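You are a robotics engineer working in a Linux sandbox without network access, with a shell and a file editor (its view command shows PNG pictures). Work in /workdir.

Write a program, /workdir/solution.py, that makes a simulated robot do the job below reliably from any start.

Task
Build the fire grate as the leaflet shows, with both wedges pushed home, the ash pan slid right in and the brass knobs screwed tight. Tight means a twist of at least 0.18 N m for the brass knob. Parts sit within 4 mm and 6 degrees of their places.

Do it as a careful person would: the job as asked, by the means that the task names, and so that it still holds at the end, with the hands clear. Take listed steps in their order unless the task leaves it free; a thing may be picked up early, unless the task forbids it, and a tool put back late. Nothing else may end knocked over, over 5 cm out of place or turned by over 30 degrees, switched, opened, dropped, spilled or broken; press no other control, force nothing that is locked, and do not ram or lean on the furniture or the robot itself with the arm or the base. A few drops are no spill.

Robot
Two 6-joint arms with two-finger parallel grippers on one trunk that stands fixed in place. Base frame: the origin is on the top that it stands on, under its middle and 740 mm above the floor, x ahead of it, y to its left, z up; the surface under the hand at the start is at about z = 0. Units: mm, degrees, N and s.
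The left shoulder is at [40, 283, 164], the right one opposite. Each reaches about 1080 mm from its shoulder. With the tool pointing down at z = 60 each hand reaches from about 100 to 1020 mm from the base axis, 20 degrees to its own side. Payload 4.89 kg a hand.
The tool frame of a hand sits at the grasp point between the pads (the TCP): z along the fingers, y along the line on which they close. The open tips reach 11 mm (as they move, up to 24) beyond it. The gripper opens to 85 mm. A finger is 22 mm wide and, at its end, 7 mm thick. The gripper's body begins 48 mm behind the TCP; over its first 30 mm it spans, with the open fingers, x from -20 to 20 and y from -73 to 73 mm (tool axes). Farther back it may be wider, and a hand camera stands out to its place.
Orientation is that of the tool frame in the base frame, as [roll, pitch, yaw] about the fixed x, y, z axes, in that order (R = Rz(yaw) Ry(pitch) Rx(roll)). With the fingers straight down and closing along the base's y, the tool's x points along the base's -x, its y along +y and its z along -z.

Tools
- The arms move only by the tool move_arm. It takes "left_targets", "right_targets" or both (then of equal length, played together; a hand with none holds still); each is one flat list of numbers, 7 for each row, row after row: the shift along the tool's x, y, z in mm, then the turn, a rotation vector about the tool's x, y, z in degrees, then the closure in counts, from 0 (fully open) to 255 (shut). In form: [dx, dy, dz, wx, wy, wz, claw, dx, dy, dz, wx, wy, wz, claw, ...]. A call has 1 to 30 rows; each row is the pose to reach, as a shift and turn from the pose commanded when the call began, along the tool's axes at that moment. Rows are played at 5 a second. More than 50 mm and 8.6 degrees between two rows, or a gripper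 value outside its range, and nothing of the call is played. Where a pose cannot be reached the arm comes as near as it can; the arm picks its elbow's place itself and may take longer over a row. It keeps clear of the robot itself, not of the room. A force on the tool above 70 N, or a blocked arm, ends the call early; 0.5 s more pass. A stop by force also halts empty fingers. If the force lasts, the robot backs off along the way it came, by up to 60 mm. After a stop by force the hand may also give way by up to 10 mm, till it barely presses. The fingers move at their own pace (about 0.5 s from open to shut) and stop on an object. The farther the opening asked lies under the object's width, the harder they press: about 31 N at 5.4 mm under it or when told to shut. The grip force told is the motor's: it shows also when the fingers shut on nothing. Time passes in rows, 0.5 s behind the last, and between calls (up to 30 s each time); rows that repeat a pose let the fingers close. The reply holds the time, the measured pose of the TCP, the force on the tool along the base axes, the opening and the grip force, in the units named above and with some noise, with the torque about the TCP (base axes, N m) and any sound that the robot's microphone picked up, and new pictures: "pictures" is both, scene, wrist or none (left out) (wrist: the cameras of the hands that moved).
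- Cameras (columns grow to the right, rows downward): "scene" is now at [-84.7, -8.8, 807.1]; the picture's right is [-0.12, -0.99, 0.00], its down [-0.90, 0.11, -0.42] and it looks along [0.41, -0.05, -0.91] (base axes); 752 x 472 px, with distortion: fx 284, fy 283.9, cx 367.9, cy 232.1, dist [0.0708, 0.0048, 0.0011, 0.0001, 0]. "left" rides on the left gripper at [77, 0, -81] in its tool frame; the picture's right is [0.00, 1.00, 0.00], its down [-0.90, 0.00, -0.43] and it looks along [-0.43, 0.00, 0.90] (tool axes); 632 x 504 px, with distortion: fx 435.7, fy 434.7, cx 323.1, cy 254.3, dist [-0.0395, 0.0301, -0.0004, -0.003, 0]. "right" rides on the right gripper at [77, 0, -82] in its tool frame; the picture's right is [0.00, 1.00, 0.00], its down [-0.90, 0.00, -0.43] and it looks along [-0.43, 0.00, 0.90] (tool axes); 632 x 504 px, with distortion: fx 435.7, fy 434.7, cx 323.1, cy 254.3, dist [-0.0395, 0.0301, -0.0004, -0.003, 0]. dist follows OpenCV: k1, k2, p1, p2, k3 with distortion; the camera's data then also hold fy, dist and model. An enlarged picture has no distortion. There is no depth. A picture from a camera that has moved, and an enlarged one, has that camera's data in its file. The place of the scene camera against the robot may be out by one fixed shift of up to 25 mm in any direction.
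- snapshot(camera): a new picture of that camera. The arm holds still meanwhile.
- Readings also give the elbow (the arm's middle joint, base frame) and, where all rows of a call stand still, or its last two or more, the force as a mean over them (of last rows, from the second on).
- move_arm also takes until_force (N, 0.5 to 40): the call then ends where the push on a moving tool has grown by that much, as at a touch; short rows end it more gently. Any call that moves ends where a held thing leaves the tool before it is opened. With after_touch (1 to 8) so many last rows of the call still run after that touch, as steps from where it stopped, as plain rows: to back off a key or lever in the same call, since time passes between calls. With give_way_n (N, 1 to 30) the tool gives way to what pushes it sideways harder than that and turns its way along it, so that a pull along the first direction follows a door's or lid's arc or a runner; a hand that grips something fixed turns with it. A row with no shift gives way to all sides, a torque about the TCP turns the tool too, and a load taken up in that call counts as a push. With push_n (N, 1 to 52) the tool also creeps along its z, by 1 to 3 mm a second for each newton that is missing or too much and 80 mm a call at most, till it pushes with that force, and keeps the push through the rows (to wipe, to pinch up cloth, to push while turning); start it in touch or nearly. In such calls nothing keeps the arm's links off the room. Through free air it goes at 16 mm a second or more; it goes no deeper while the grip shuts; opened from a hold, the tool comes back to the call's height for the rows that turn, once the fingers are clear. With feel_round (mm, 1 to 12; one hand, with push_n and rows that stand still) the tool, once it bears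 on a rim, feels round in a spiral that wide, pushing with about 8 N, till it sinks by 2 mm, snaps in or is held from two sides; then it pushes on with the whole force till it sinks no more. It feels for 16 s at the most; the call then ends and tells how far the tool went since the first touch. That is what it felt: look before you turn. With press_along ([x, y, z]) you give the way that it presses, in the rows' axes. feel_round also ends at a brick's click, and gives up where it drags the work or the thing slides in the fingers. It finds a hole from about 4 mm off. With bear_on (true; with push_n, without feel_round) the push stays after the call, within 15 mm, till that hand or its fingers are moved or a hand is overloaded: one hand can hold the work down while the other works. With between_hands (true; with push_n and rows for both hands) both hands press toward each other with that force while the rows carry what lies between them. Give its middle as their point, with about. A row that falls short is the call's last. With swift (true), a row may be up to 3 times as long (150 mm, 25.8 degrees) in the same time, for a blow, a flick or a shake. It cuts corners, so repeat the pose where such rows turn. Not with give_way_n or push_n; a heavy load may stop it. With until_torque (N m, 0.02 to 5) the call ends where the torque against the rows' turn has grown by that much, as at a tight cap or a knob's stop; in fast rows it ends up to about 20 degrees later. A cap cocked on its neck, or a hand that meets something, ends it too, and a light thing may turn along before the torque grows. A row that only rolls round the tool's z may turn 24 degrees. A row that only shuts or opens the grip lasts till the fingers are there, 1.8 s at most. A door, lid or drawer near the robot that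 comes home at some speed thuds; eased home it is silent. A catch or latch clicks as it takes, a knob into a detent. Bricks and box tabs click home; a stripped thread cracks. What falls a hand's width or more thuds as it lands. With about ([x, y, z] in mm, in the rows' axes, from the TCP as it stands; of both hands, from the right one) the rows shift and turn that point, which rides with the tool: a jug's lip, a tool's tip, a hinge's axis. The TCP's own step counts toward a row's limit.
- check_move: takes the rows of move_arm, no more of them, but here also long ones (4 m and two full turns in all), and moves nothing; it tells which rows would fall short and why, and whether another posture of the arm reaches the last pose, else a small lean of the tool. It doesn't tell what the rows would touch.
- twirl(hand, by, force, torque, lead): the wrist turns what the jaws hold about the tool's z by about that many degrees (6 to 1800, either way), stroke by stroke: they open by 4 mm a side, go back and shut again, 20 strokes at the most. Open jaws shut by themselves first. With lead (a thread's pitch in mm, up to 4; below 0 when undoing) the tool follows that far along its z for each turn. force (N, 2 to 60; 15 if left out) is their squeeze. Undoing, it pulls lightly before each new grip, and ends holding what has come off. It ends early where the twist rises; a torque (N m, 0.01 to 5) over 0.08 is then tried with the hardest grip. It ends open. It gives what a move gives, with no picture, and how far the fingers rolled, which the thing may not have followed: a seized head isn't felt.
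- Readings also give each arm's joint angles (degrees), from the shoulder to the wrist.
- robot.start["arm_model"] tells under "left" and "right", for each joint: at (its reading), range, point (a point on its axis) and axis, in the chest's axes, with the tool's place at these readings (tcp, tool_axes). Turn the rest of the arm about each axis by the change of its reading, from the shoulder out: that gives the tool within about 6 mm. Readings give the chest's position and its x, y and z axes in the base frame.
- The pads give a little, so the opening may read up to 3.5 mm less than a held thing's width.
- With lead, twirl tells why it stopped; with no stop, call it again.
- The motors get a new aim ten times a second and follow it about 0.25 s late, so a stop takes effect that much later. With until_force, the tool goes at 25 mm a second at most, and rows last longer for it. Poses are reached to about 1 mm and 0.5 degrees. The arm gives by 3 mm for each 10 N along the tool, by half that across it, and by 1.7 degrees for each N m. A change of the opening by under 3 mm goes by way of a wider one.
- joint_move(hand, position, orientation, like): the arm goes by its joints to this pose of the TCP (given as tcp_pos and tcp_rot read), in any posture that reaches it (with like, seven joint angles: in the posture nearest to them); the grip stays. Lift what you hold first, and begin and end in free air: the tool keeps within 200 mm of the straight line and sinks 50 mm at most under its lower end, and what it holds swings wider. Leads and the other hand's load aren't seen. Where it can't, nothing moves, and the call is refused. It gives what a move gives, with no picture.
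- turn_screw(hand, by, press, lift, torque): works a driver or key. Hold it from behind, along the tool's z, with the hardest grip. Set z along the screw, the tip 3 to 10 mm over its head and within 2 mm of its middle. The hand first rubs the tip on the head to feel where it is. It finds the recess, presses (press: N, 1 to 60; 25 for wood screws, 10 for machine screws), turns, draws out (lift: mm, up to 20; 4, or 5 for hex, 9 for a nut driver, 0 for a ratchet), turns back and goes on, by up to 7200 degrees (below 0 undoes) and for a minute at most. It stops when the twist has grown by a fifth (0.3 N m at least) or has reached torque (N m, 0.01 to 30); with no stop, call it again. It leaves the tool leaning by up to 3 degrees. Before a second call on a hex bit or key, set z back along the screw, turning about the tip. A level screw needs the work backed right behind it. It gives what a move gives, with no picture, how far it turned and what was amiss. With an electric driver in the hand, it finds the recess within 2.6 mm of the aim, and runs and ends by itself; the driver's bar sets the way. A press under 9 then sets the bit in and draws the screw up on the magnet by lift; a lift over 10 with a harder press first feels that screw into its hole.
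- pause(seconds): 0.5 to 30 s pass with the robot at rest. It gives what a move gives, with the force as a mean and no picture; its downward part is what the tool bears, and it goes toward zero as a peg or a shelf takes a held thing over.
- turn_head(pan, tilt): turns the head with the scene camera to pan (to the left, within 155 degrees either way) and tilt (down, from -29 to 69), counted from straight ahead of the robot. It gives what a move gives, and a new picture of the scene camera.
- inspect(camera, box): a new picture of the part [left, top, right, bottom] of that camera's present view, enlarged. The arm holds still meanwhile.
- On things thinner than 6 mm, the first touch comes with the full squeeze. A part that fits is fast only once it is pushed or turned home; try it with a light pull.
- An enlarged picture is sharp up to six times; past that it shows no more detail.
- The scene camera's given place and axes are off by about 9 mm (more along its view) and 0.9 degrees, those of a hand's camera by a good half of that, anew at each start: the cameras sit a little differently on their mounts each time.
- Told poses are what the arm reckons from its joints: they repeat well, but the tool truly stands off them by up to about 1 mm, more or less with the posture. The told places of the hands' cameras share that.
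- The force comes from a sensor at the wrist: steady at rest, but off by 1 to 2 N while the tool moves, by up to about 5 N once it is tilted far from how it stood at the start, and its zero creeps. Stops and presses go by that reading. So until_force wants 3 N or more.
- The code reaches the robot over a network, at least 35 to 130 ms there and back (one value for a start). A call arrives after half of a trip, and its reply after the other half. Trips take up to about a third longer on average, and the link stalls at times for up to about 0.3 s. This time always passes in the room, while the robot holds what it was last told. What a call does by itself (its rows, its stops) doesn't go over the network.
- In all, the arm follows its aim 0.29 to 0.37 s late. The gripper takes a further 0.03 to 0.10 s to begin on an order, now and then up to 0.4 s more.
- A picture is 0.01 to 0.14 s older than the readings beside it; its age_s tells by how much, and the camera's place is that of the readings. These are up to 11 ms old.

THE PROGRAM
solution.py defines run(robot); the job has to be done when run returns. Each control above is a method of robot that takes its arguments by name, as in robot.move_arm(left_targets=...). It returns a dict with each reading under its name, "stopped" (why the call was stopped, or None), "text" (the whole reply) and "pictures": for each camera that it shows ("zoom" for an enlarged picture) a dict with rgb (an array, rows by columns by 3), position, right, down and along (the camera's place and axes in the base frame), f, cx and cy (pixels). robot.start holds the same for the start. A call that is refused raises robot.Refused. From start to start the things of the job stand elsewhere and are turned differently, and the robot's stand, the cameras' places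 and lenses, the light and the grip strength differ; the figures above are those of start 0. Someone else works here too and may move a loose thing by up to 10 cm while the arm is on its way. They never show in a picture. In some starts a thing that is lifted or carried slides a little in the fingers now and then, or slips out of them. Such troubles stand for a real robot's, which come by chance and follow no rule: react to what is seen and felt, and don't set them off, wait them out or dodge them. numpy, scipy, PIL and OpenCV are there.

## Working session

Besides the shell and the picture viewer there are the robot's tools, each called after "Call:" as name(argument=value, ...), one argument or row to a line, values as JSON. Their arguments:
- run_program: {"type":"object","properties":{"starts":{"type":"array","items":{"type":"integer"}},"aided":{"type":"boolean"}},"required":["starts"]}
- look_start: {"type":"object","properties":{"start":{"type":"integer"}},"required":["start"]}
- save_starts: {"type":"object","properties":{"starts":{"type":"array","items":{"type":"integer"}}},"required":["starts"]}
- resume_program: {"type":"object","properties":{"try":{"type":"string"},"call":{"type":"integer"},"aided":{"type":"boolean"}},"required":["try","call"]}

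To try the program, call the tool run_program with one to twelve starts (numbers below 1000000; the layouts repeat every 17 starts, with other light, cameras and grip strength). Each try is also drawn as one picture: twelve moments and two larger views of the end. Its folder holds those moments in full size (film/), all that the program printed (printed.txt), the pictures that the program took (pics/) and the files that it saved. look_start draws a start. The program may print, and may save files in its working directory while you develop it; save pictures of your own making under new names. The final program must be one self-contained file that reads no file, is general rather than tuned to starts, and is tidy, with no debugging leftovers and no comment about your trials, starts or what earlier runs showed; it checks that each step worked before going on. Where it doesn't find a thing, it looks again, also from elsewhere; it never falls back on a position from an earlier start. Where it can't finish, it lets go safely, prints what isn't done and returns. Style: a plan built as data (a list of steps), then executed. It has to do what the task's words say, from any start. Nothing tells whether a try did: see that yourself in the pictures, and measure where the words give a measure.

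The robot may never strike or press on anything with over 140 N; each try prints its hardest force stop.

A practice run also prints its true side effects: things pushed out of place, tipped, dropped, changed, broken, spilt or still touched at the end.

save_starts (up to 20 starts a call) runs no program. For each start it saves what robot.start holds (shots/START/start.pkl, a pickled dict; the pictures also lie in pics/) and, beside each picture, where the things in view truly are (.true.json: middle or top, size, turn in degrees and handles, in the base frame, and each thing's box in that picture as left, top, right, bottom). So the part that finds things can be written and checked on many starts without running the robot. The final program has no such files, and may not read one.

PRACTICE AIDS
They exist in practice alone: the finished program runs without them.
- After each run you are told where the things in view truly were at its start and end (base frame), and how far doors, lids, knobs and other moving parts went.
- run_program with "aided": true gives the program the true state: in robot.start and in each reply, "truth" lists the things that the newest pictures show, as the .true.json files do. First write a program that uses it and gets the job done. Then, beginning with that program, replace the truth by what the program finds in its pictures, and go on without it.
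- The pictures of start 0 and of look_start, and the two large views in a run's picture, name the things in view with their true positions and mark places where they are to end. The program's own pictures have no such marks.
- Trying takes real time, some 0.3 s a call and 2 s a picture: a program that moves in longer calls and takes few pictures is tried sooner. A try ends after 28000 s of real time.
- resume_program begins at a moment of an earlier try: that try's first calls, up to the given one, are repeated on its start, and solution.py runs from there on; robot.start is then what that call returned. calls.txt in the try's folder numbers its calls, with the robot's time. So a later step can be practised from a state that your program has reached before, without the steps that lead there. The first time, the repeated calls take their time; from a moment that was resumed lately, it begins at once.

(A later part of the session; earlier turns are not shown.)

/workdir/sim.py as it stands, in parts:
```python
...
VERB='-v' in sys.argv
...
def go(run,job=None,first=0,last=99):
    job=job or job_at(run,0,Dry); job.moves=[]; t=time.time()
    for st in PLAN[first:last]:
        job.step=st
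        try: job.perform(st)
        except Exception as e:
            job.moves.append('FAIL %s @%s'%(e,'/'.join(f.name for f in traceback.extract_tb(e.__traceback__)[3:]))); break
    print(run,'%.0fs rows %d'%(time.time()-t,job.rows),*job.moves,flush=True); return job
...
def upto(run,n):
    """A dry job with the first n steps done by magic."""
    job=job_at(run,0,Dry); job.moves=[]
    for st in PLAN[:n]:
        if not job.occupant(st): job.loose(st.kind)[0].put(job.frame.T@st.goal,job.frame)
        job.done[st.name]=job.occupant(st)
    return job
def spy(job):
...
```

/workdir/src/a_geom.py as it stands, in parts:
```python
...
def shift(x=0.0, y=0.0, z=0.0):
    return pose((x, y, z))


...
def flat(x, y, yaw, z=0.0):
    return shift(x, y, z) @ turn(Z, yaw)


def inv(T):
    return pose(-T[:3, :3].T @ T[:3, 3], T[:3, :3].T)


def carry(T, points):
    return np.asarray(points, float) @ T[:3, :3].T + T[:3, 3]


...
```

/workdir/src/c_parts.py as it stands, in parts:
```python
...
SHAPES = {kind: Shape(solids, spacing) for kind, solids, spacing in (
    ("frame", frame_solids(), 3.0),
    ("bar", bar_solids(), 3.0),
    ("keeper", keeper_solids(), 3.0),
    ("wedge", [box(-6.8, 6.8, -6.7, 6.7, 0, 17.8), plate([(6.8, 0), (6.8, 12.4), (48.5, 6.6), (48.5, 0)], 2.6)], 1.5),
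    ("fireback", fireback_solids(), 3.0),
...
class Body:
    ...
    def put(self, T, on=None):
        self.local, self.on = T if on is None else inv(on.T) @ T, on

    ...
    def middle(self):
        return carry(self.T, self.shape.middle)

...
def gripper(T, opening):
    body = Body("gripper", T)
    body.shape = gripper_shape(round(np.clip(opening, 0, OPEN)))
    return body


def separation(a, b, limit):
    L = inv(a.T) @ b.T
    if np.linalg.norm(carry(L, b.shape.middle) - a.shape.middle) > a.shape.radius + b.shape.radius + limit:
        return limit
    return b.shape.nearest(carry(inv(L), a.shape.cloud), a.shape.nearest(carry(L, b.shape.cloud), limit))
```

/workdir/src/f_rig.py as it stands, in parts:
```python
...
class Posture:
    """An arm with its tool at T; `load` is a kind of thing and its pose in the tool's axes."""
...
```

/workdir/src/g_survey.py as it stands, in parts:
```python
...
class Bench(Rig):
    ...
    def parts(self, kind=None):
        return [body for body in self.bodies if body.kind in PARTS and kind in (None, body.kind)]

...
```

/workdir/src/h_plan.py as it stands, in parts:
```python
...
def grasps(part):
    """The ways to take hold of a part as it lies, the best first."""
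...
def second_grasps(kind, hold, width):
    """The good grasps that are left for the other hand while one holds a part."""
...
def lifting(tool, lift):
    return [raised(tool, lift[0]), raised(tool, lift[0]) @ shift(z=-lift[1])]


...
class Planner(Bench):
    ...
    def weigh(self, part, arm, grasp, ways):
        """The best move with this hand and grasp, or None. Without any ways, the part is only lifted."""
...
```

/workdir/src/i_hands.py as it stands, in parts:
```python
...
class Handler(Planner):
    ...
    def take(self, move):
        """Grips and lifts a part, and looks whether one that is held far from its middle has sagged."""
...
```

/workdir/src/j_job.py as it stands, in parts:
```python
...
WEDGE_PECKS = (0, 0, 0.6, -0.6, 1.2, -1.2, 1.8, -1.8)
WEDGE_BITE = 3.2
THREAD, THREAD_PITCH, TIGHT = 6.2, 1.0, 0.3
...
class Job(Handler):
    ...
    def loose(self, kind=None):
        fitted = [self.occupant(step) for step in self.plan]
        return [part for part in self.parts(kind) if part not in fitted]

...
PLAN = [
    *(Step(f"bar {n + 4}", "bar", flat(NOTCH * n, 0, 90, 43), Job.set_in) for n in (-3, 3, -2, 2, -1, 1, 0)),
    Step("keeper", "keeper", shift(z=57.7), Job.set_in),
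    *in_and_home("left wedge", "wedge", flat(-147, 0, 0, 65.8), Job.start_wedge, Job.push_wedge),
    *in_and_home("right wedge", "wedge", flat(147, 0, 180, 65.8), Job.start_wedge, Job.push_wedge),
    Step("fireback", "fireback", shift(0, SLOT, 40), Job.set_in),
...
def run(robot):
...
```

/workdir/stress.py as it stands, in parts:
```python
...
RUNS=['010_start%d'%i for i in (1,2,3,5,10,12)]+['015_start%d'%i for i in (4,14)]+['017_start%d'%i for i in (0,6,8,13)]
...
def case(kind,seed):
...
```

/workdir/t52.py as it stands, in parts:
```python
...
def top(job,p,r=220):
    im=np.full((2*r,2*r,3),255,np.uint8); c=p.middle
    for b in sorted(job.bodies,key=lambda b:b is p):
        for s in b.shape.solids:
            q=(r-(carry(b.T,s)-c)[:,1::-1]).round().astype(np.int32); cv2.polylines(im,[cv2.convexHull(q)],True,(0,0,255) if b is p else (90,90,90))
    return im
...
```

View /workdir/v/a.png

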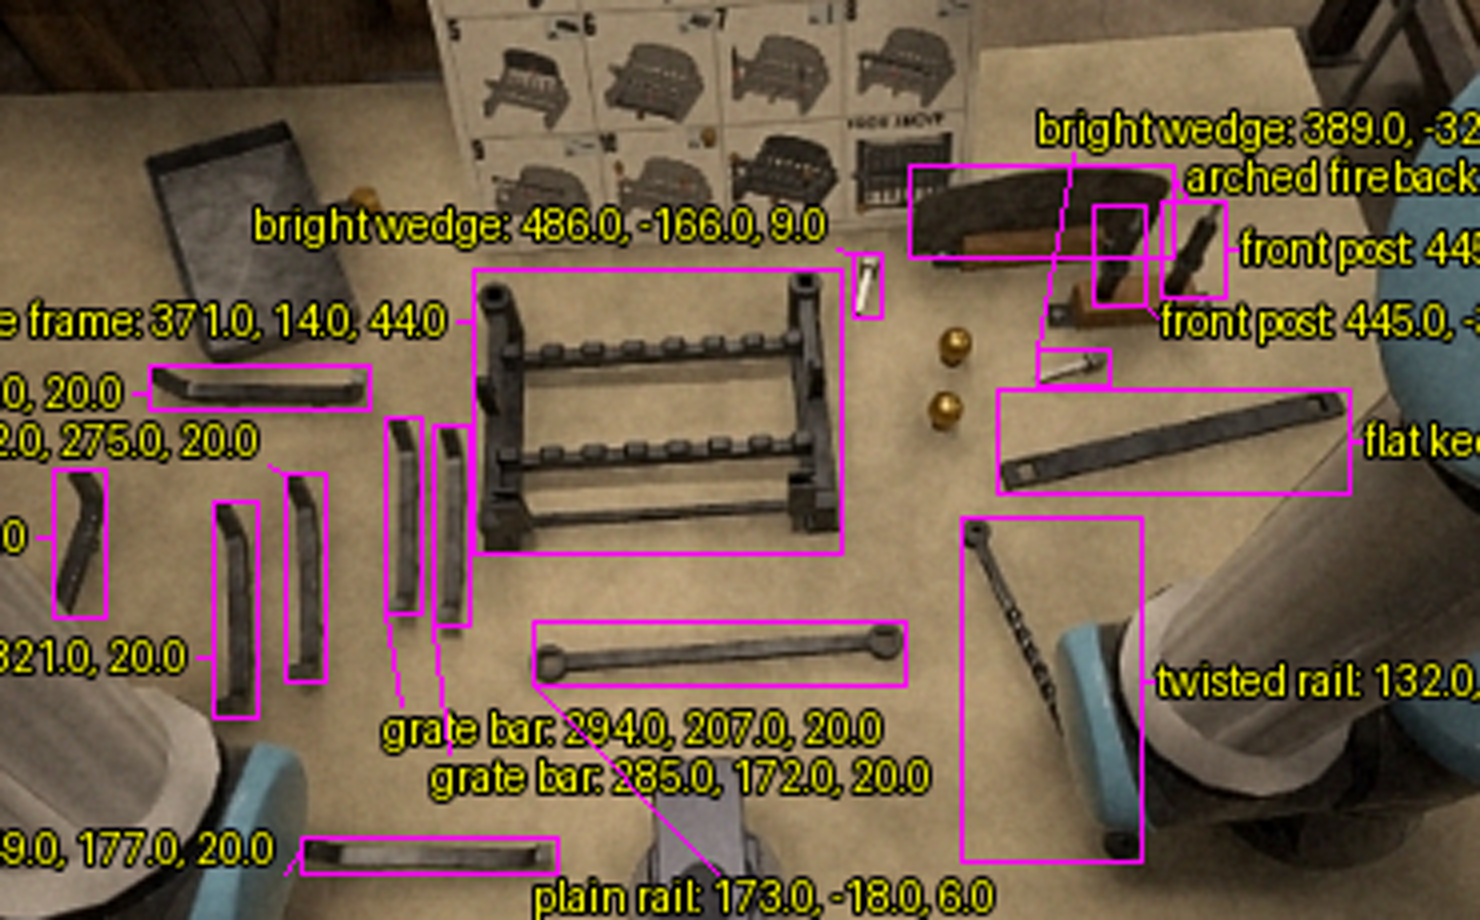

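```bash
cd /workdir; for r in 002 003 004 005 011 012 013 014; do echo $r $(ls runs/${r}_start12/pics | wc -l) $(ls runs/${r}_start12 | grep -v '^o0\|^ck' | tr '\n' ' '); done; cat src/x1.py; ls old pics | head -60 | tr '\n' ' '; ls runs/002_start12/pics | tr '\n' ' '
```

```text
002 26 calls.txt film film.png pics printed.txt solution.py
003 184 calls.txt film film.png log.pkl pics printed.txt solution.py
004 50 calls.txt film film.png log.pkl pics printed.txt solution.py
005 36 calls.txt film film.png log.pkl pics printed.txt solution.py
011 66 above.png calls.txt film film.png log.pkl pics printed.txt solution.py start.pkl
012 96 calls.txt film film.png log.pkl pics printed.txt solution.py start.pkl
013 58 calls.txt film film.png log.pkl pics printed.txt solution.py start.pkl
014 122 calls.txt drop0.pkl drop1.pkl drop2.pkl drop3.pkl drop4.pkl drop5.pkl drop6.pkl drop7.pkl drop8.pkl drop9.pkl film film.png log.pkl pics printed.txt solution.py start.pkl

def run(robot):
    import os,time
    print(os.getcwd(), os.path.exists('/workdir/src'))
    e=Ex(robot)
    t0=time.time()
    r=e.go('left',flat(450,560,0,330)@DOWN); print(r['text'],time.time()-t0)
    def look(h,tg,az,el,d,zs,tag,snap=True):
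        T=e.view(h,tg,az,el,d); q=e.k[h].joints(T)
        if q is None: print('unreach',tag,az,el); return
        print(tag,az,el,T[:3,3].round(),q.round(),round(time.time()-t0))
        e.go(h,T,lift=50)
        if snap: r=e.shot(h,None,tag)
        for z in zs: e.zoom(h,z,tag)
    F=(367,32,45)
    for az,el in ((180,65),(180,88),(270,65),(90,70),(225,50),(180,35)):
        look('right',F,az,el,380,[1.4],'frame')
    for tg,views in (((375,-92,70),((270,25),(180,25),(225,40),(270,89),(100,40))),((462,-75,65),((270,30),(180,30),(120,45),(180,89),(330,55))),((275,-92,50),((180,89),(270,30),(120,35))),((325,-50,50),((180,30),(180,89),(100,35)))):
        for az,el in views: look('right',tg,az,el,290,[3.5],'detail')
    for tg,views,z in (((395,-273,9),((180,30),(180,89),(100,35)),6),((445,-306,70),((180,22),(180,89),(130,40)),2.4),((515,-260,54),((150,40),(180,89),(20,60)),1.8),((307,-150,4),((180,89),(180,40)),4),((254,-151,4),((180,89),),6),((80,-68,6),((300,80),),5)):
        for az,el in views: look('right',tg,az,el,310,[z],'part')
    print(e.shot('right')['text'])
    e.go('right',flat(450,-560,0,330)@DOWN,lift=80)
    for tg,views,z in (((190,132,20),((352,45),(352,89),(82,40)),2.3),((316,274,20),((292,35),),2.3),((547,353,14),((180,89),(214,35),(300,45),(124,50)),1.5),(F,((90,65),(180,65),(90,35)),1.2)):
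        for az,el in views: look('left',tg,az,el,320,[z],'part')
    e.save()
old: src_ctx3 src_ctx4 src_ctx5 src_ctx6a  pics: 000_left.json 000_left.png 000_right.json 000_right.png 000_scene.json 000_scene.png 001_zoom.json 001_zoom.png 002_zoom.json 002_zoom.png 003_zoom.json 003_zoom.png 004_zoom.json 004_zoom.png 005_zoom.json 005_zoom.png 006_zoom.json 006_zoom.png 007_zoom.json 007_zoom.png 008_zoom.json 008_zoom.png 009_zoom.json 009_zoom.png 010_zoom.json 010_zoom.png 
```

View /workdir/runs/011_start12/above.png

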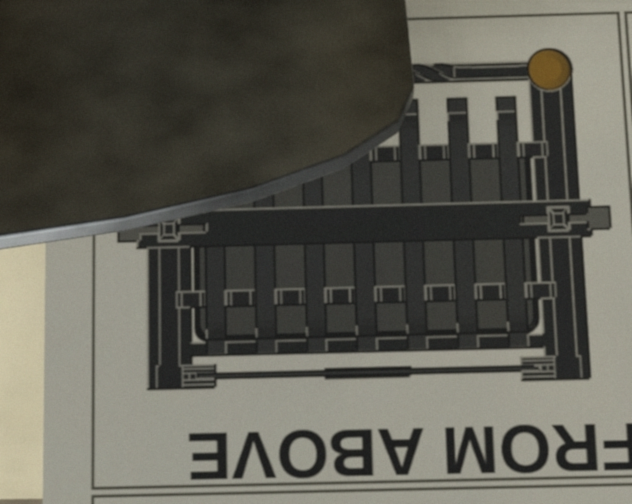

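```bash
cd /workdir; sed -n '/^def experiment/,/^RESUME/p' runs/011_start12/solution.py | head -60; grep -v '^ *$' runs/011_start12/printed.txt | tr -s ' ' | cut -c1-140 | head -70
```

```text
def experiment(job):
    for arm, sx in ((job.arms[1], 1), (job.arms[0], -1)):
        job.park(arm.other)
        F = job.frame.T
        w = min((b for b in job.bodies if b.kind == 'wedge'), key=lambda b: -sx * b.local[0, 3])
        x0 = abs(w.local[0, 3]); print('wedge at', w.local[:3, 3])
        tool = F @ shift(sx * (116.2 + x0 + 6.8) / 2, 0, 77.5) @ turn(Z, 90) @ DOWN @ shift(z=-finger_reach(30))
        arm.jaws = 44
        job.travel(arm, raised(tool, 50), [raised(tool, 12)])
        job.touch(arm, tool, 5); job.say(arm, 'down', untwist(inv(tool) @ arm.T))
        for o in (33, 30, 27, 0, 40, 0):
            job.set_jaws(arm, o); job.say(arm, 'squeeze', o, job.robot.last[arm.hand + '_finger_force'])
        job.set_jaws(arm, 44)
        job.follow(arm, [raised(tool, 70)]); job.set_jaws(arm, OPEN)
        job.watched = False
        views = job.close_views(arm, w); sights = sights_of(views, [w], job.bodies)
        adjust(sights, [Slack(w, (4, 2, 2, 2, 2, 2), pose(w.shape.middle))], (4, 2.5, 1.5, 1)); job.note('seat', views, [w, job.frame], untwist(w.local))
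        F = job.frame.T
        tool = F @ shift(w.local[0, 3] + 2 * sx, 0, 69) @ turn(Z, 90 + 90 * sx) @ DOWN @ shift(z=-finger_reach(14))
        arm.jaws = 26
        job.travel(arm, raised(tool, 50), [raised(tool, 12)])
        job.touch(arm, tool, 5); job.set_jaws(arm, 0); T = arm.aim
        for k in (0, 1, 2, 3, 4, 5, 2, 0, -1, -2, -3, -4, 0):
            job.play(arm, [pose(k * sx * F[:3, 0]) @ T] * 3); arm.aim = pose(k * sx * F[:3, 0]) @ T
            job.say(arm, 'pull', k, untwist(inv(T) @ arm.T)[:3])
        job.set_jaws(arm, 26); job.follow(arm, [raised(tool, 90)]); job.set_jaws(arm, OPEN)
    arm = job.arms[1]; job.park(arm.other)
    p = carry(job.leaflet.T, (25, -160, 45))
    if job.aim_camera(arm, p, [0], 40, 260):
        cv2.imwrite('above.png', job.zoom(p, 120, arm).rgb[..., ::-1])
RESUME, LAST = '/workdir/runs/010_start12/ck10.pkl', 99
wedge at [139.8 -0.4 65.9]
 down 286 [-0.7 0.4 -0.3 -0.1 0.1 -0.1] F [-0.1 0.4 0.7] M [-5. -1. 0.] w 44.4
 squeeze 287 33 0.0 F [0.2 0.3 0.4] M [-4. 3. 0.] w 33.6
 squeeze 288 30 1.3 F [ 0.1 -1.9 1. ] M [-6. -1. 1.] w 30.8
 squeeze 289 27 10.6 F [ 0.2 -3.7 1.1] M [ 4. 0. -4.] w 30.0
 squeeze 290 0 42.8 F [ 0.2 5.2 -0.1] M [24. 2. -5.] w 25.6
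 squeeze 291 40 0.0 F [0. 0.2 0.3] M [-4. 0. 0.] w 40.0
 squeeze 292 0 42.6 F [0.5 0.6 0.6] M [-12. -5. -2.] w 25.6
 frame [ 0.8 -0.4 0.2 -0.1 -0.1 0. ] [0.91, 0.91] [ 0.1 0.5 -0.2]
 seat 297 [138.7 -1.1 65.5 2. 2.4 179.7]
 pull 301 0 [ 0.3 0.3 -0.1] F [-0.8 -1.3 1.4] M [-6. 2. 1.] w 14.0
 pull 302 1 [ 0.4 0.3 -0.1] F [-0.2 3.3 0.7] M [-6. 6. 0.] w 14.0
 pull 303 2 [ 0.5 0.2 -0.1] F [0. 2.9 0.7] M [-3. 7. 1.] w 14.0
 pull 304 3 [ 0.6 0.1 -0.1] F [-0.4 6.7 0.6] M [-7. 6. 0.] w 14.0
 pull 305 4 [ 0.9 -0. -0.1] F [-0.8 10.1 0.7] M [-4. 7. 1.] w 14.0
 pull 306 5 [ 1.3 -0.1 -0. ] F [-1.2 13.3 0.8] M [1. 7. 2.] w 14.0
 pull 307 2 [ 1.2 -0.2 -0. ] F [-0.7 3.6 0.7] M [-3. 1. 1.] w 14.0
 pull 308 0 [ 1.1 -0.2 -0.1] F [ 0.1 -3.6 1.1] M [5. 3. 0.] w 14.0
 pull 309 -1 [ 1.1 -0.2 -0.1] F [ 0.6 -7.1 1. ] M [ 4. 7. -1.] w 14.0
 pull 310 -2 [ 0.9 -0.3 -0.1] F [ -1.8 -10.3 2.4] M [-2. 7. 2.] w 14.0
 pull 311 -3 [ 0.7 -0.2 -0.3] F [ 0.8 -12.9 2. ] M [-8. 1. -1.] w 14.0
 pull 312 -4 [ 0.4 -0.4 -0.3] F [ -1.8 -13.5 2.8] M [-5. 2. 2.] w 14.0
 pull 313 0 [ 0.5 -0.4 -0.2] F [-0.2 0. 0.5] M [-21. -4. 0.] w 14.0
wedge at [-141. 0.4 66. ]
 down 319 [ 0.4 0.3 -0.3 0.1 0.2 0.2] F [0.1 0.7 0.1] M [-11. 1. 1.] w 44.0
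 squeeze 320 33 2.2 F [ 0.3 3.3 -1.1] M [-4. -2. 1.] w 33.6
 squeeze 321 30 8.2 F [ 0.3 2.9 -2.2] M [-11. -4. -2.] w 32.8
 squeeze 322 27 15.2 F [ 0.6 0.3 -3. ] M [-12. 2. -6.] w 30.4
 squeeze 323 0 43.1 F [ 0.2 -9. -1.4] M [-58. -2. -5.] w 25.6
 squeeze 324 40 0.0 F [-0.2 0.6 0. ] M [-8. -3. 1.] w 40.0
 squeeze 325 0 42.4 F [-0.1 1.2 1. ] M [-8. 6. 0.] w 25.6
 frame [-0.3 1.7 0.4 0. -0. -0. ] [0.89, 0.9] [-0. -0.9 0.3]
 seat 330 [-139.8 -0.3 65.6 -1. -0.9 0.7]
 pull 334 0 [ 0.2 0.3 -0.3] F [0.9 2.1 0.5] M [-9. -6. 3.] w 14.0
 pull 335 1 [ 0.3 0.3 -0.2] F [ 0.7 -2.5 -0.2] M [-7. -9. 3.] w 14.0
 pull 336 2 [ 0.3 0.2 -0.2] F [ 1.1 -6.4 -0.2] M [-4. -9. 3.] w 14.0
 pull 337 3 [ 0.4 0.2 -0.2] F [ 1.5 -9.9 -0.1] M [ -6. -10. 3.] w 14.0
 pull 338 4 [ 0.5 0.1 -0.2] F [ 1.6 -13.6 0. ] M [-15. -12. 4.] w 14.0
 pull 339 5 [ 1.9 -0.5 0.1] F [ 0.9 -12.9 0. ] M [-27. -7. 3.] w 14.0
 pull 340 2 [ 1.7 -0.5 0.1] F [ 0.8 -2.9 0.1] M [-28. -8. 2.] w 14.0
 pull 341 0 [ 1.6 -0.5 0. ] F [0.2 4.4 0.6] M [-23. -3. 1.] w 14.0
 pull 342 -1 [ 1.5 -0.5 0. ] F [-0.5 8.5 0.8] M [-18. -5. 0.] w 14.0
 pull 343 -2 [ 1.4 -0.3 -0.2] F [-1. 11.7 1.4] M [-9. -5. 0.] w 14.0
 pull 344 -3 [ 1.3 -0.2 -0.2] F [-1.4 15. 1.7] M [-2. -1. -2.] w 14.0
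 pull 345 -4 [ 0.9 -0.2 -0.2] F [-1.7 16.8 2.3] M [ 5. 2. -3.] w 14.0
 pull 346 0 [ 1. -0.2 -0.2] F [-0.2 3.8 0.8] M [12. -2. 1.] w 14.0
CHECKPOINT 10 fireback call 352 t 640.9 cpu 3
 move fireback [ 514. -260. 8.] right at [ 0. 0. 88.6] z [ 0. 0. -1.] x [-1. 0. 0.] open 27 cost 0.8
 look 354 0.95 [0.3 0.2 0. 0. 0. 0.1]
 down 356 [ 0.1 0.2 -0.8 -0.3 -0.2 -0.1] F [0.2 0.6 0.6] M [-8. 1. 0.] w 27.2
 lifted 358 F [ 0.2 0.5 -4.5] M [-7. 2. -1.] w 5.6
 frame [-0.3 -1.2 -0.6 -0. 0.1 0.2] [0.93, 0.89, 0.34] [0.6 0.1 0.1] [0.4 0.3 0. ]
 grip 363 [0.88, 0.82] [-0.5 -0.3 -0.2 -0.2 0.1 -0.3]
 entry 364 [-0.8 0.1 -0.2 -0.3 -0.2 -0. ] F [ 0.2 0.6 -3.7] M [-8. 1. 0.] w 5.6
 [365] stopped in row 13 (right hand): touch
 in 365 [-0.7 0.1 -0.2 -0.2 -0.1 -0. ] F [-0.1 0.5 -2.4] M [19. 1. 1.] w 5.6
 frame [-0.1 -0.2 -0. 0. -0. -0. ] [0.9, 0.9, 0.79] [ 0.5 0.3 -0.2] [0.4 1. 0.2]
 seat 371 0.92 [ 0.5 -0. 0.4 0.1 0.1 0. ]
CHECKPOINT 11 ash pan call 371 t 674.7 cpu 7
 move pan [533. 373. 0.] left at [ 0. -73.3 28.6] z [ 0. 0. -1.] x [0. 1. 0.] open 36 cost 1.1
 look 375 0.82 [ 0. -1.3 0. 0. 0. -0.1]
 down 377 [-0.1 0.4 0.1 0.2 0.1 -0. ] F [-0.3 0.5 -0.2] M [-7. -6. 1.] w 36.4
 lifted 379 F [-0.1 0.6 -4.8] M [-32. -19. -1.] w 14.0
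 frame [-1.4 0.3 -0.1 -0. -0.1 -0. ] [0.0, 0.86, 0.91] [-0.5 0.1 0.3] [ 0.1 0.4 -1.2]
 grip 386 [0.82, 0.82] [-0.8 -0.1 1.4 -0.1 -0.2 -0.2]
 [397] stopped in row 29 (left hand): touch
 pan home 397 [ 0.3 -0.1 -0.5 -0.3 -0.3 0.3] F [-1.3 0.4 0. ] M [-7. -3. 1.] w 0.0
 frame [-0.4 0.2 0.6 0. -0. -0. ] [0.98, 0.93, 0.93] [-0.9 -0.4 -0. ] [-0. 0.8 -0.7]
 seat 402 0.69 [ 0.1 0.6 -1.2 -0.3 0.5 0.5]
CHECKPOINT 12 left post call 402 t 737.9 cpu 10
```

```bash
cd /workdir; sed -i 's/^WEDGE_BITE = 3.2/WEDGE_BITE = 2.9/' src/j_job.py; cat stress.py sim.py t52.py
```

```text
"""python3 stress.py seed n kind... : dry recoveries from random resting poses near where the part was"""
from sim import *
RUNS=['010_start%d'%i for i in (1,2,3,5,10,12)]+['015_start%d'%i for i in (4,14)]+['017_start%d'%i for i in (0,6,8,13)]
RUNS+=[os.path.basename(os.path.dirname(f)) for s in (7,9,11,15,16) for f in sorted(glob.glob(f'runs/*_start{s}/ck00.pkl'))[-1:]]
REST={'knob':lambda r:turn(X,r.uniform(77,180)),'post':lambda r:turn(Y,r.choice([84,95]))@turn(Z,90*r.integers(4)),'wedge':lambda r:[turn(X,90),turn(X,-90),turn(Y,15)@turn(X,180)][r.integers(3)],
 'fireback':lambda r:turn(X,r.choice([90,-90])),'bar':lambda r:turn(X,r.choice([90,-90,0])),'keeper':lambda r:np.eye(4),'pan':lambda r:np.eye(4),'plain rail':lambda r:np.eye(4),'twisted rail':lambda r:np.eye(4)}
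def case(kind,seed):
    r=np.random.default_rng(seed); run=RUNS[seed%12 if seed<1000 else seed%len(RUNS)]; i=r.choice([i for i,s in enumerate(PLAN) if s.kind==kind and not s.finishing][-2:])
    job=upto(run,i); parts=job.loose(kind); p=parts[0]
    for o in parts[1:]: job.bodies.remove(o)
    c=p.middle
    while True:
        m=c+(job.frame.middle-c)*r.uniform(0,.5)+r.normal(size=3)*50
        p.put(flat(*m[:2],r.uniform(0,360))@REST[kind](r)@pose(-p.shape.middle)); p.put(raised(p.T,-p.lowest)); C=carry(p.T,p.shape.cloud)
        if all(separation(p,b,3)>1 for b in job.bodies if b is not p) and np.any(np.abs(carry(inv(job.frame.T),p.middle)[:2])>(135,100)) and np.all(np.abs(carry(inv(job.table.T),C)[:,:2])<(400,600)) and cdist(C[:,:2],[(60,420),(60,-420)]).min()>80: break
    return job,i,'%s %d %s %s up %s'%(kind,seed,run[9:],p.middle[:2].round(),p.T[2,:3])
if __name__=='__main__':
    A=[a for a in sys.argv[1:] if a!='-v']
    for kind in A[2:]:
        for seed in range(int(A[0]),int(A[0])+int(A[1])):
            job,i,name=case(kind,seed); go(name,spy(job) if VERB else job,i,i+1)
"""Kinematic dry run of the planner: python3 sim.py [-v] run..."""
from off import *
import traceback
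VERB='-v' in sys.argv
class Dry(Job):
    rows=0; calls=0
    def note(s,*a): pass
    say=dump=refit_part=search_around=note
    def tell(s,m):
        s.moves.append('%s%s%.0f'%(m.part.kind[:2],m.arm.hand[0].upper(),m.cost))
        if VERB: Rig.tell(s,m)
    def call(s,name,**kw): return dict(stopped='tight',text='torque asked for')
    def play(s,arm,poses,**o):
        s.rows+=len(poses); s.calls+=1; arm.local=arm.aim=poses[-1]
        arm.opening=np.array(float(arm.jaws or getattr(arm,'width',0))); return dict(stopped=None,text='')
    def grip(s,m):
        m.arm.width=m.grasp.width; super().grip(m)
    def release(s,arm): super().release(arm); arm.width=0
    def snap(s,*a): return None
    zoom=measure_grip=check_grip=close_views=snap
    def lean_of_posts(s,*a): return np.eye(4)
    def line_up(s,*a):
        import io,contextlib
        with contextlib.redirect_stdout(io.StringIO()): return super().line_up(*a)
    def watch(s,*a): super().watch(*a); s.moves[-1]+='' if s.watcher else '!'
    def let_go(s,arm,on=None):
        if on: arm.held.put(s.frame.T@s.step.goal,on); s.release(arm)
        else: super().let_go(arm)
    def touch(s,arm,goal,f,step=3):
        if step==4: goal=raised(goal,3)
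        return super().touch(arm,goal,f,step)
    def measure_seat(s,arm,step,part): return np.array([WEDGE_BITE,0,0])
def go(run,job=None,first=0,last=99):
    job=job or job_at(run,0,Dry); job.moves=[]; t=time.time()
    for st in PLAN[first:last]:
        job.step=st
        try: job.perform(st)
        except Exception as e:
            job.moves.append('FAIL %s @%s'%(e,'/'.join(f.name for f in traceback.extract_tb(e.__traceback__)[3:]))); break
    print(run,'%.0fs rows %d'%(time.time()-t,job.rows),*job.moves,flush=True); return job
if __name__=='__main__':
    for run in sys.argv[1:]:
        if run!='-v': go(run)
def upto(run,n):
    """A dry job with the first n steps done by magic."""
    job=job_at(run,0,Dry); job.moves=[]
    for st in PLAN[:n]:
        if not job.occupant(st): job.loose(st.kind)[0].put(job.frame.T@st.goal,job.frame)
        job.done[st.name]=job.occupant(st)
    return job
def spy(job):
    def travel(arm,goal,later=()):
        try: Job.travel(job,arm,goal,later)
        except Trouble:
            print('from',arm.T[:3,3],why(job,arm.posture(),arm.other.posture().whole),'other',arm.other.T[:3,3],'goal',goal[:3,3],why(job,arm.posture(goal),arm.other.base),arm.kinematics.polar(arm.T),arm.kinematics.polar(goal))
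            for s in job.stands_clear_of(arm.other,[arm.posture(goal),*later]): print(arm.other.stands.index(s),bool(job.route(arm,goal,s)),why(job,arm.posture(),s.whole),bool(job.route(arm.other,s.gripper.T,arm.posture())))
            raise
    job.travel=travel; return job
from stress import *
def top(job,p,r=220):
    im=np.full((2*r,2*r,3),255,np.uint8); c=p.middle
    for b in sorted(job.bodies,key=lambda b:b is p):
        for s in b.shape.solids:
            q=(r-(carry(b.T,s)-c)[:,1::-1]).round().astype(np.int32); cv2.polylines(im,[cv2.convexHull(q)],True,(0,0,255) if b is p else (90,90,90))
    return im
if __name__=='__main__':
  ims=[]
  for a in sys.argv[1:]:
    kind,seed=a.split(':'); job,i,name=case(kind,int(seed)); p=job.loose(kind)[0]; ims.append(top(job,p)); C=Counter(); job.step=PLAN[i]
    for g in grasps(p):
        for arm in job.arms:
            w=min((why(job,Posture(arm,p.T@g.take@shift(z=-b),g.width+5),arm.other.base,[p]) for b in (0,25,75)),key=lambda s:-99 if s=='reach' else float(s.split(':')[1]))
            if w=='reach' or float(w.split(':')[1])<1: C[w.split(':')[0]]+=1
            else: C['ok',g.steady,bool(job.weigh(p,arm,g,[])),any(second_grasps(kind,g.hold,g.width))]+=1
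    print(name,C)
  cv2.imwrite('v/a.png',np.hstack(ims))
```

```bash
cd /workdir; cat > stress2.py <<'E'
"""python3 stress2.py seed n : dry runs after someone has moved the next part"""
from stress import *
def case2(seed):
    r=np.random.default_rng(seed); run=RUNS[seed%len(RUNS)]; i=r.choice([0,3,6,7,7,8,10,13,13,17,17,18,18,19,21])
    job=upto(run,i); parts=job.loose(PLAN[i].kind); p=parts[r.integers(len(parts))]
    for o in parts:
        if o is not p and PLAN[i].kind=='bar': o.kind='keeper'; o.shape=SHAPES['bar']
        elif o is not p: o.kind='keeper'
    c,T=p.middle,p.T
    for k in range(300):
        a=r.uniform(0,6.283); d=r.uniform(60,100) if k<200 else r.uniform(0,100)
        p.put(flat(c[0]+d*math.cos(a),c[1]+d*math.sin(a),r.uniform(-25,25))@shift(-c[0],-c[1])@T); C=carry(p.T,p.shape.cloud)
        if all(separation(p,b,3)>2.5 for b in job.bodies if b is not p) and np.all(np.abs(carry(inv(job.table.T),C)[:,:2])<(400,600)) and cdist(C[:,:2],[(60,420),(60,-420)]).min()>76: break
    return job,i,'%s %d %s %s'%(p.kind,seed,run[9:],p.middle[:2].round())
if __name__=='__main__':
    A=[a for a in sys.argv[1:] if a!='-v']
    for seed in (range(int(A[0]),int(A[0])+int(A[1])) if A[0]!='s' else map(int,A[1:])):
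        job,i,name=case2(seed); go(name,spy(job) if VERB else job,i,i+1)
E
export OMP_NUM_THREADS=1; (timeout 560 python3 stress2.py 0 70 > v/l1.txt 2>&1 & timeout 560 python3 stress2.py 70 70 > v/l2.txt 2>&1; wait); cat v/l1.txt v/l2.txt | wc -l; grep -h FAIL v/l1.txt v/l2.txt; cat v/l1.txt v/l2.txt | grep -v FAIL | awk '{n=0; for(i=1;i<=NF;i++) if($i ~ /^[a-z][a-z][LR][0-9]/) n++; if(n>1) print}'
```

```text
140
pan 25 0 [590. 253.] 1s rows 0 FAIL no hand can bring the pan to its place @fetch
bar 27 8 [188. 616.] 19s rows 0 FAIL no hand can bring the bar to its place @lower/fetch
bar 42 0 [-39. 213.] 14s rows 0 baR8 FAIL there is no clear way for the right arm @lower/fetch/pick_up/take/hover/travel
pan 106 10 [613. 473.] 1s rows 0 FAIL no hand can bring the pan to its place @fetch
pan 129 8 [575. 461.] 1s rows 0 FAIL no hand can bring the pan to its place @fetch
knob 7 14 [ 377. -115.] 4s rows 208 knR2 knR1
twisted rail 26 6 [97. 66.] 7s rows 239 twL7 twR1
pan 43 6 [496. 406.] 3s rows 264 knL1 paL1
twisted rail 59 0 [ 161. -308.] 2s rows 197 twR5 twR1
pan 64 9 [531. 425.] 4s rows 269 twR4 paL1
plain rail 70 3 [ 188. -435.] 2s rows 213 plR8 plR2
plain rail 87 3 [ 214. -429.] 3s rows 229 plR10 plR2
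twisted rail 89 10 [ 165. -259.] 2s rows 212 twR3 twR2
twisted rail 96 13 [ 126. -304.] 6s rows 214 twR7 twR1
wedge 102 1 [ 238. -268.] 4s rows 230 weR5 weR1
plain rail 104 3 [ 176. -427.] 3s rows 245 plR10 plR2
pan 111 6 [594. 513.] 5s rows 264 knL1 paL1
twisted rail 134 15 [ 145. -294.] 3s rows 233 twR5 twR1
```

```bash
cd /workdir; for d in runs/01[0579]_* runs/020_*; do grep -A6 -E "Trouble: the (fingers closed|.* is not where it was|fingers met)" $d/printed.txt | grep -E "Trouble|doubt|found" | tr -s ' ' | cut -c1-90 | tr '\n' '|' | sed "s|^|$(basename $d) |;s/$/\n/"; done | cut -c1-420
```

```text
010_start12 <run_path>.Trouble: the fingers closed to 14.0 mm on the pan|
010_start5 <run_path>.Trouble: the fingers closed to 0.0 mm on the wedge|
015_start4 Trouble: the fingers met something on their way to the bar|Trouble: the right arm ended 23 mm short (no stop was told)|
017_start13 Trouble: the fingers closed to 0.0 mm on the knob| doubt knob [440. -92. 17.] 0.0 0.0| found knob 2.16 [ 460.6 -180.7 13.9] [-0.2 0.8 -0.6]|Trouble: no hand can bring the knob to its place|
017_start6 Trouble: the fingers closed to 0.0 mm on the wedge| doubt wedge [ 346. -158. 9.] 0.0 0.0| found wedge 1.82 [342.1 -79.7 8.4] [0. 0. 1.]|
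019_start11 Trouble: the fingers closed to 0.0 mm on the fireback| doubt fireback [ 545. -360. 30.] 0.23 0.9| found fireback 1.68 [ 550.9 -366.1 27.3] [-0.2 1. 0.1]|
019_start15 Trouble: the knob is not where it was| doubt knob [ 380. -140. 17.] 0.0 0.0| found knob 2.16 [ 306.7 -155.9 15.8] [-0. -0. 1.]|
019_start21 Trouble: the fingers closed to 0.0 mm on the twisted rail|
019_start22 Trouble: the fingers closed to 0.0 mm on the twisted rail| doubt twisted rail [ 275. -176. 6.] 0.0 0.1| found twisted rail 1.72 [ 209.4 -128.9 6. ] [ 0. -0. 1.]|
019_start27 Trouble: the fingers closed to 0.0 mm on the pan| doubt pan [348. 74. 32.] 0.57 7.9| doubt pan [348. 74. 32.] 0.49 4.3| found pan 1.6 [347. 75.3 14.4] [-0. 0. 1.]|Trouble: the fingers closed to 0.0 mm on the pan| doubt pan [349. 71. 31.] 0.42 4.5| found pan 1.73 [342.7 74.2 13.4] [ 0. -0. 1.]|
019_start9 Trouble: the pan is not where it was| doubt pan [593. 435. 13.] 0.17 1.1| found pan 1.53 [641. 482.4 11.7] [ 0. -0. 1.]|
020_start35 Trouble: the fingers closed to 0.0 mm on the plain rail| doubt plain rail [ 205. -315. 6.] 0.0 0.1| found plain rail 2.33 [ 131.2 -366.4 6. ] [-0. -0.1 1. ]|
020_start50 Trouble: the fingers closed to 0.0 mm on the wedge| doubt wedge [ 351. -304. 9.] 0.0 0.4| found wedge 2.45 [ 297.7 -260.5 9.5] [-0. -0. 1.]|
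```

```bash
cd /workdir; cat > t60.py <<'E'
from stress2 import *
from t52 import top
ims=[]
for a in sys.argv[1:]:
    job,i,name=case2(int(a)) if ':' not in a else case(a.split(':')[0],int(a.split(':')[1])); kind=PLAN[i].kind; p=job.loose(kind)[0]; ims.append(top(job,p)); C=Counter(); job.step=PLAN[i]
    for g in grasps(p):
        for arm in job.arms:
            w=min((why(job,Posture(arm,p.T@g.take@shift(z=-b),g.width+5),arm.other.base,[p]) for b in (0,25,75)),key=lambda s:-99 if s=='reach' else float(s.split(':')[1]))
            if w=='reach' or float(w.split(':')[1])<1: C[arm.hand[0]+' '+w.split(':')[0]]+=1
            else: C[arm.hand[0]+' ok',g.steady,bool(job.weigh(p,arm,g,[])),any(second_grasps(kind,g.hold,g.width))]+=1
    print(name,round(job.wall),dict(C))
while len(ims)%4: ims.append(ims[0]*0)
cv2.imwrite('v/a.png',np.vstack([np.hstack(ims[i:i+4]) for i in range(0,len(ims),4)]))
E
python3 t60.py 25 106 129 pan:1016 27 42 knob:1008
```

```text
pan 25 0 [590. 253.] 596 {'l leaflet1': 8, 'r leaflet1': 8, ('l ok', True, False, False): 4, ('r ok', True, False, False): 2, 'r reach': 4, 'l wall': 2}
pan 106 10 [613. 473.] 648 {'l wall': 8, 'r reach': 14, ('l ok', True, False, False): 6}
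pan 129 8 [575. 461.] 649 {'l wall': 8, 'r reach': 12, ('l ok', True, False, False): 6, 'r link-leaflet1': 2}
pan 1016 9 [616. 442.] up [0. 0. 1.] 649 {('l ok', True, False, False): 8, 'r reach': 12, 'l wall': 6, 'r link-leaflet1': 2}
bar 27 8 [188. 616.] 649 {'l reach': 390, 'r reach': 980, 'l wall': 573, 'l own': 4, 'l joint2': 2, 'l wrist': 11}
bar 42 0 [-39. 213.] 596 {'l wall': 294, 'r joint5': 14, ('r ok', True, True, False): 48, 'l reach': 442, 'r reach': 264, ('r ok', True, False, False): 103, 'r link-mast0': 348, 'r other': 196, 'l link-mast0': 107, ('l ok', True, False, False): 31, ('l ok', True, True, False): 54, 'l mast0': 43, 'l own': 5, 'r mast0': 7, ('l ok', True, True, True): 2, ('l ok', True, False, True): 2}
knob 1008 12 [523.   8.] up [ 0.   0.9 -0.5] 648 {'l fireback4': 32, 'r fireback4': 29, 'l leaflet1': 61, 'r reach': 30, 'r leaflet1': 46, 'l link-twisted rail11': 6, 'l link-fireback4': 4, 'r link-fireback4': 2, 'l reach': 4, 'l bar17': 2, 'r link-twisted rail11': 2, 'l link-leaflet1': 7, 'r link-leaflet1': 5, 'l bar15': 2, 'r bar16': 4}
```

View /workdir/v/a.png

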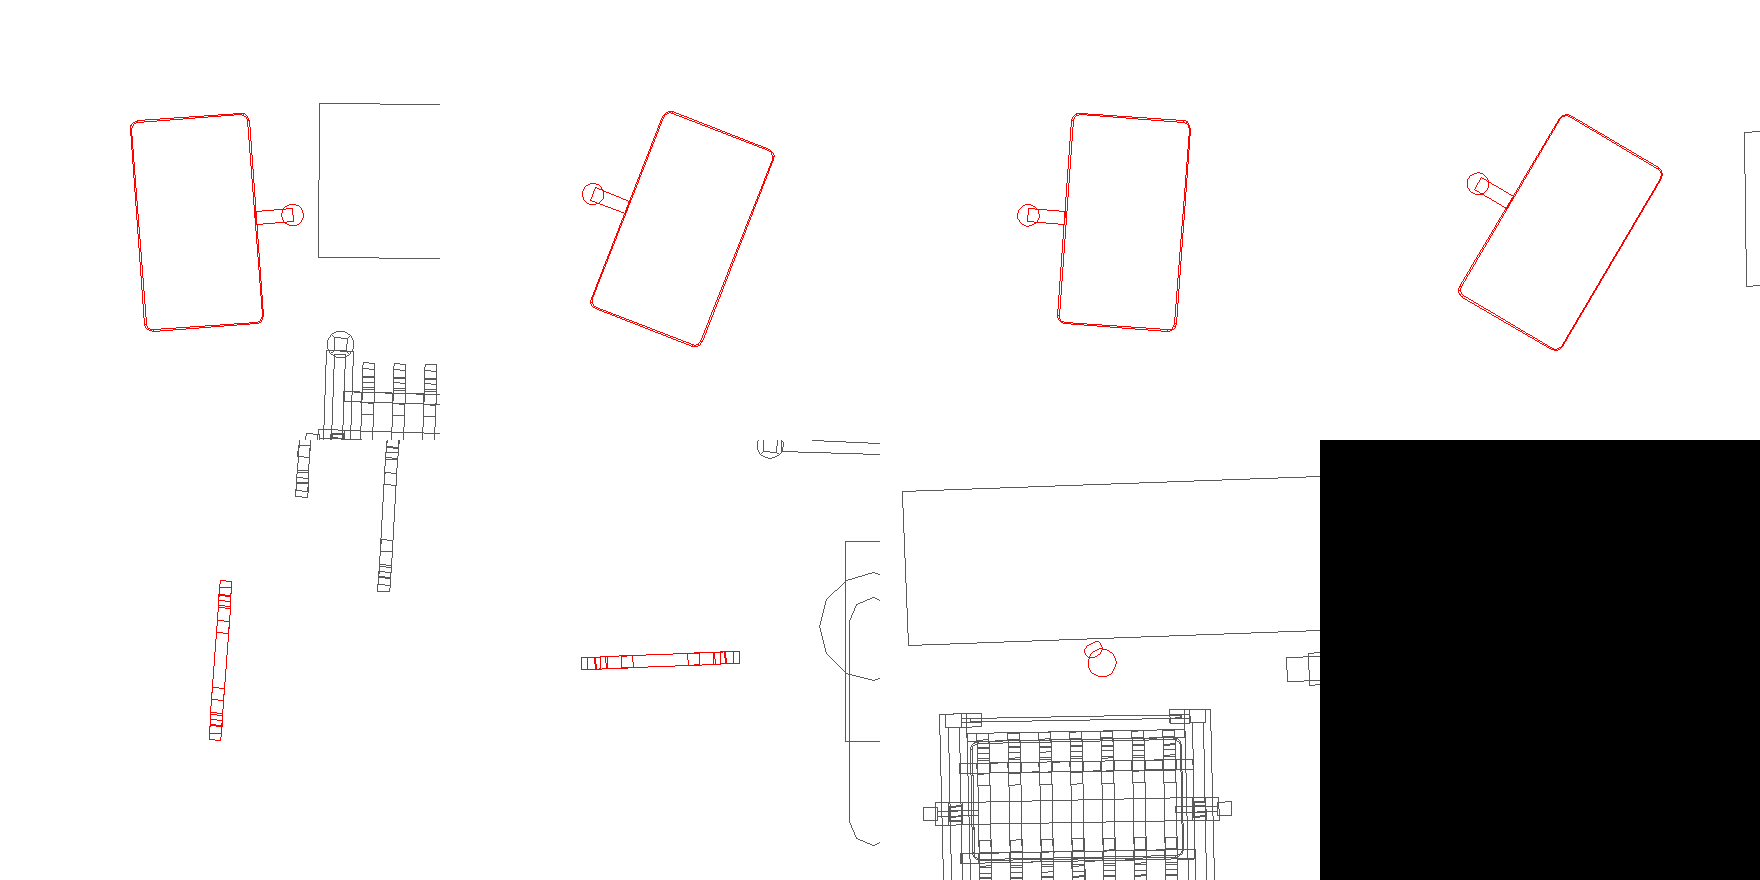

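```bash
cd /workdir; cat > t61.py <<'E'
from stress2 import *
for a in sys.argv[1:]:
    job,i,name=case2(int(a)) if ':' not in a else case(a.split(':')[0],int(a.split(':')[1])); kind=PLAN[i].kind; p=job.loose(kind)[0]; print(name)
    arm=job.arms[0]
    for g in grasps(p):
        tool=p.T@g.take
        print('  ',g.take[:3,2],g.take[:3,0],'self %.1f'%separation(gripper(p.T@g.hold,g.width+2),p,1),[why(job,Posture(arm,tool@shift(z=-b),g.width+5),arm.other.base,[p]) for b in (0,25,75)],why(job,Posture(arm,lifting(tool,(30,10))[1],g.width,(kind,inv(g.hold))),arm.other.base,[p]))
E
python3 t61.py 25 106 pan:1016
```

```text
pan 25 0 [590. 253.]
   [ 0.  0. -1.] [-0. -1.  0.] self 1.0 ['leaflet1:-4', 'leaflet1:8', 'leaflet1:22'] leaflet1:15
   [ 0.  0. -1.] [0. 1. 0.] self 1.0 ['leaflet1:-3', 'leaflet1:9', 'leaflet1:22'] leaflet1:15
   [ 0.   0.3 -1. ] [-0.  -1.  -0.3] self 0.8 ['leaflet1:-20', 'leaflet1:-11', 'leaflet1:-10'] leaflet1:-4
   [ 0.   0.3 -1. ] [0.  1.  0.3] self 0.8 ['leaflet1:-14', 'leaflet1:-11', 'leaflet1:-10'] leaflet1:-4
   [-0.  -0.3 -1. ] [-0.  -1.   0.3] self -0.3 ['leaflet1:6', 'leaflet1:15', 'mast0:30'] leaflet1:18
   [-0.  -0.3 -1. ] [ 0.   1.  -0.3] self -0.3 ['leaflet1:19', 'leaflet1:26', 'mast0:30'] leaflet1:18
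   [ 0.   0.5 -0.9] [-0.  -0.9 -0.5] self -0.5 ['leaflet1:-37', 'leaflet1:-29', 'leaflet1:-32'] leaflet1:-21
   [ 0.   0.5 -0.9] [0.  0.9 0.5] self -0.5 ['leaflet1:-26', 'leaflet1:-29', 'leaflet1:-32'] leaflet1:-21
   [-0.  -0.5 -0.9] [-0.  -0.9  0.5] self -2.5 ['leaflet1:15', 'leaflet1:25', 'mast0:30'] leaflet1:20
   [-0.  -0.5 -0.9] [ 0.   0.9 -0.5] self -2.5 ['leaflet1:26', 'mast0:30', 'mast0:30'] leaflet1:20
   [ 0.   0.7 -0.7] [-0.  -0.7 -0.7] self -2.5 ['leaflet1:-41', 'leaflet1:-43', 'leaflet1:-44'] leaflet1:-37
   [ 0.   0.7 -0.7] [0.  0.7 0.7] self -2.5 ['leaflet1:-40', 'leaflet1:-43', 'leaflet1:-44'] leaflet1:-36
   [-0.  -0.7 -0.7] [-0.  -0.7  0.7] self -3.0 ['leaflet1:25', 'wall:17', 'wall:-9'] leaflet1:22
   [-0.  -0.7 -0.7] [ 0.   0.7 -0.7] self -4.7 ['leaflet1:25', 'wall:17', 'wall:-9'] leaflet1:22
pan 106 10 [613. 473.]
   [ 0.  0. -1.] [-0. -1.  0.] self 1.0 ['wall:-23', 'wall:-23', 'wall:-23'] wall:-23
   [ 0.  0. -1.] [0. 1. 0.] self 1.0 ['wall:-23', 'wall:-23', 'wall:-23'] wall:-23
   [ 0.   0.3 -1. ] [-0.  -1.  -0.3] self 0.8 ['wall:-73', 'wall:-78', 'wall:-88'] wall:-75
   [ 0.   0.3 -1. ] [0.  1.  0.3] self 0.8 ['wall:-73', 'wall:-78', 'wall:-88'] wall:-75
   [-0.  -0.3 -1. ] [-0.  -1.   0.3] self -0.3 ['wall:26', 'mast0:30', 'mast0:30'] wall:27
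   [-0.  -0.3 -1. ] [ 0.   1.  -0.3] self -0.3 ['wall:26', 'mast0:30', 'mast0:30'] wall:27
   [ 0.   0.5 -0.9] [-0.  -0.9 -0.5] self -0.5 ['wall:-125', 'wall:-134', 'wall:-154'] wall:-128
   [ 0.   0.5 -0.9] [0.  0.9 0.5] self -0.5 ['wall:-125', 'wall:-134', 'wall:-154'] wall:-128
   [-0.  -0.5 -0.9] [-0.  -0.9  0.5] self -2.5 ['mast0:30', 'mast0:30', 'mast0:30'] mast0:30
   [-0.  -0.5 -0.9] [ 0.   0.9 -0.5] self -2.5 ['mast0:30', 'mast0:30', 'mast0:30'] mast0:30
   [ 0.   0.7 -0.7] [-0.  -0.7 -0.7] self -2.5 ['wall:-175', 'wall:-189', 'wall:-218'] wall:-180
   [ 0.   0.7 -0.7] [0.  0.7 0.7] self -2.5 ['wall:-175', 'wall:-189', 'wall:-218'] wall:-180
   [-0.  -0.7 -0.7] [-0.  -0.7  0.7] self -3.0 ['mast0:30', 'mast0:30', 'mast0:30'] mast0:30
   [-0.  -0.7 -0.7] [ 0.   0.7 -0.7] self -4.7 ['mast0:30', 'mast0:30', 'mast0:30'] mast0:30
pan 1016 9 [616. 442.] up [0. 0. 1.]
   [ 0.  0. -1.] [-0. -1.  0.] self 1.0 ['wall:3', 'wall:3', 'wall:3'] wall:3
   [ 0.  0. -1.] [0. 1. 0.] self 1.0 ['wall:3', 'wall:3', 'wall:3'] wall:3
   [ 0.   0.3 -1. ] [-0.  -1.  -0.3] self 0.8 ['wall:-45', 'wall:-50', 'wall:-59'] wall:-47
   [ 0.   0.3 -1. ] [0.  1.  0.3] self 0.8 ['wall:-45', 'wall:-50', 'wall:-59'] wall:-47
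   [-0.  -0.3 -1. ] [-0.  -1.   0.3] self -0.3 ['mast0:30', 'mast0:30', 'mast0:30'] mast0:30
   [-0.  -0.3 -1. ] [ 0.   1.  -0.3] self -0.3 ['mast0:30', 'mast0:30', 'mast0:30'] mast0:30
   [ 0.   0.5 -0.9] [-0.  -0.9 -0.5] self -0.5 ['wall:-93', 'wall:-103', 'wall:-121'] wall:-97
   [ 0.   0.5 -0.9] [0.  0.9 0.5] self -0.5 ['wall:-93', 'wall:-103', 'wall:-121'] wall:-97
   [-0.  -0.5 -0.9] [-0.  -0.9  0.5] self -2.5 ['mast0:30', 'mast0:30', 'mast0:30'] mast0:30
   [-0.  -0.5 -0.9] [ 0.   0.9 -0.5] self -2.5 ['mast0:30', 'mast0:30', 'mast0:30'] mast0:30
   [ 0.   0.7 -0.7] [-0.  -0.7 -0.7] self -2.4 ['wall:-140', 'wall:-154', 'wall:-181'] wall:-146
   [ 0.   0.7 -0.7] [0.  0.7 0.7] self -2.4 ['wall:-140', 'wall:-154', 'wall:-181'] wall:-146
   [-0.  -0.7 -0.7] [-0.  -0.7  0.7] self -2.8 ['mast0:30', 'mast0:30', 'mast0:30'] mast0:30
   [-0.  -0.7 -0.7] [ 0.   0.7 -0.7] self -4.5 ['mast0:30', 'mast0:30', 'mast0:30'] mast0:30
```

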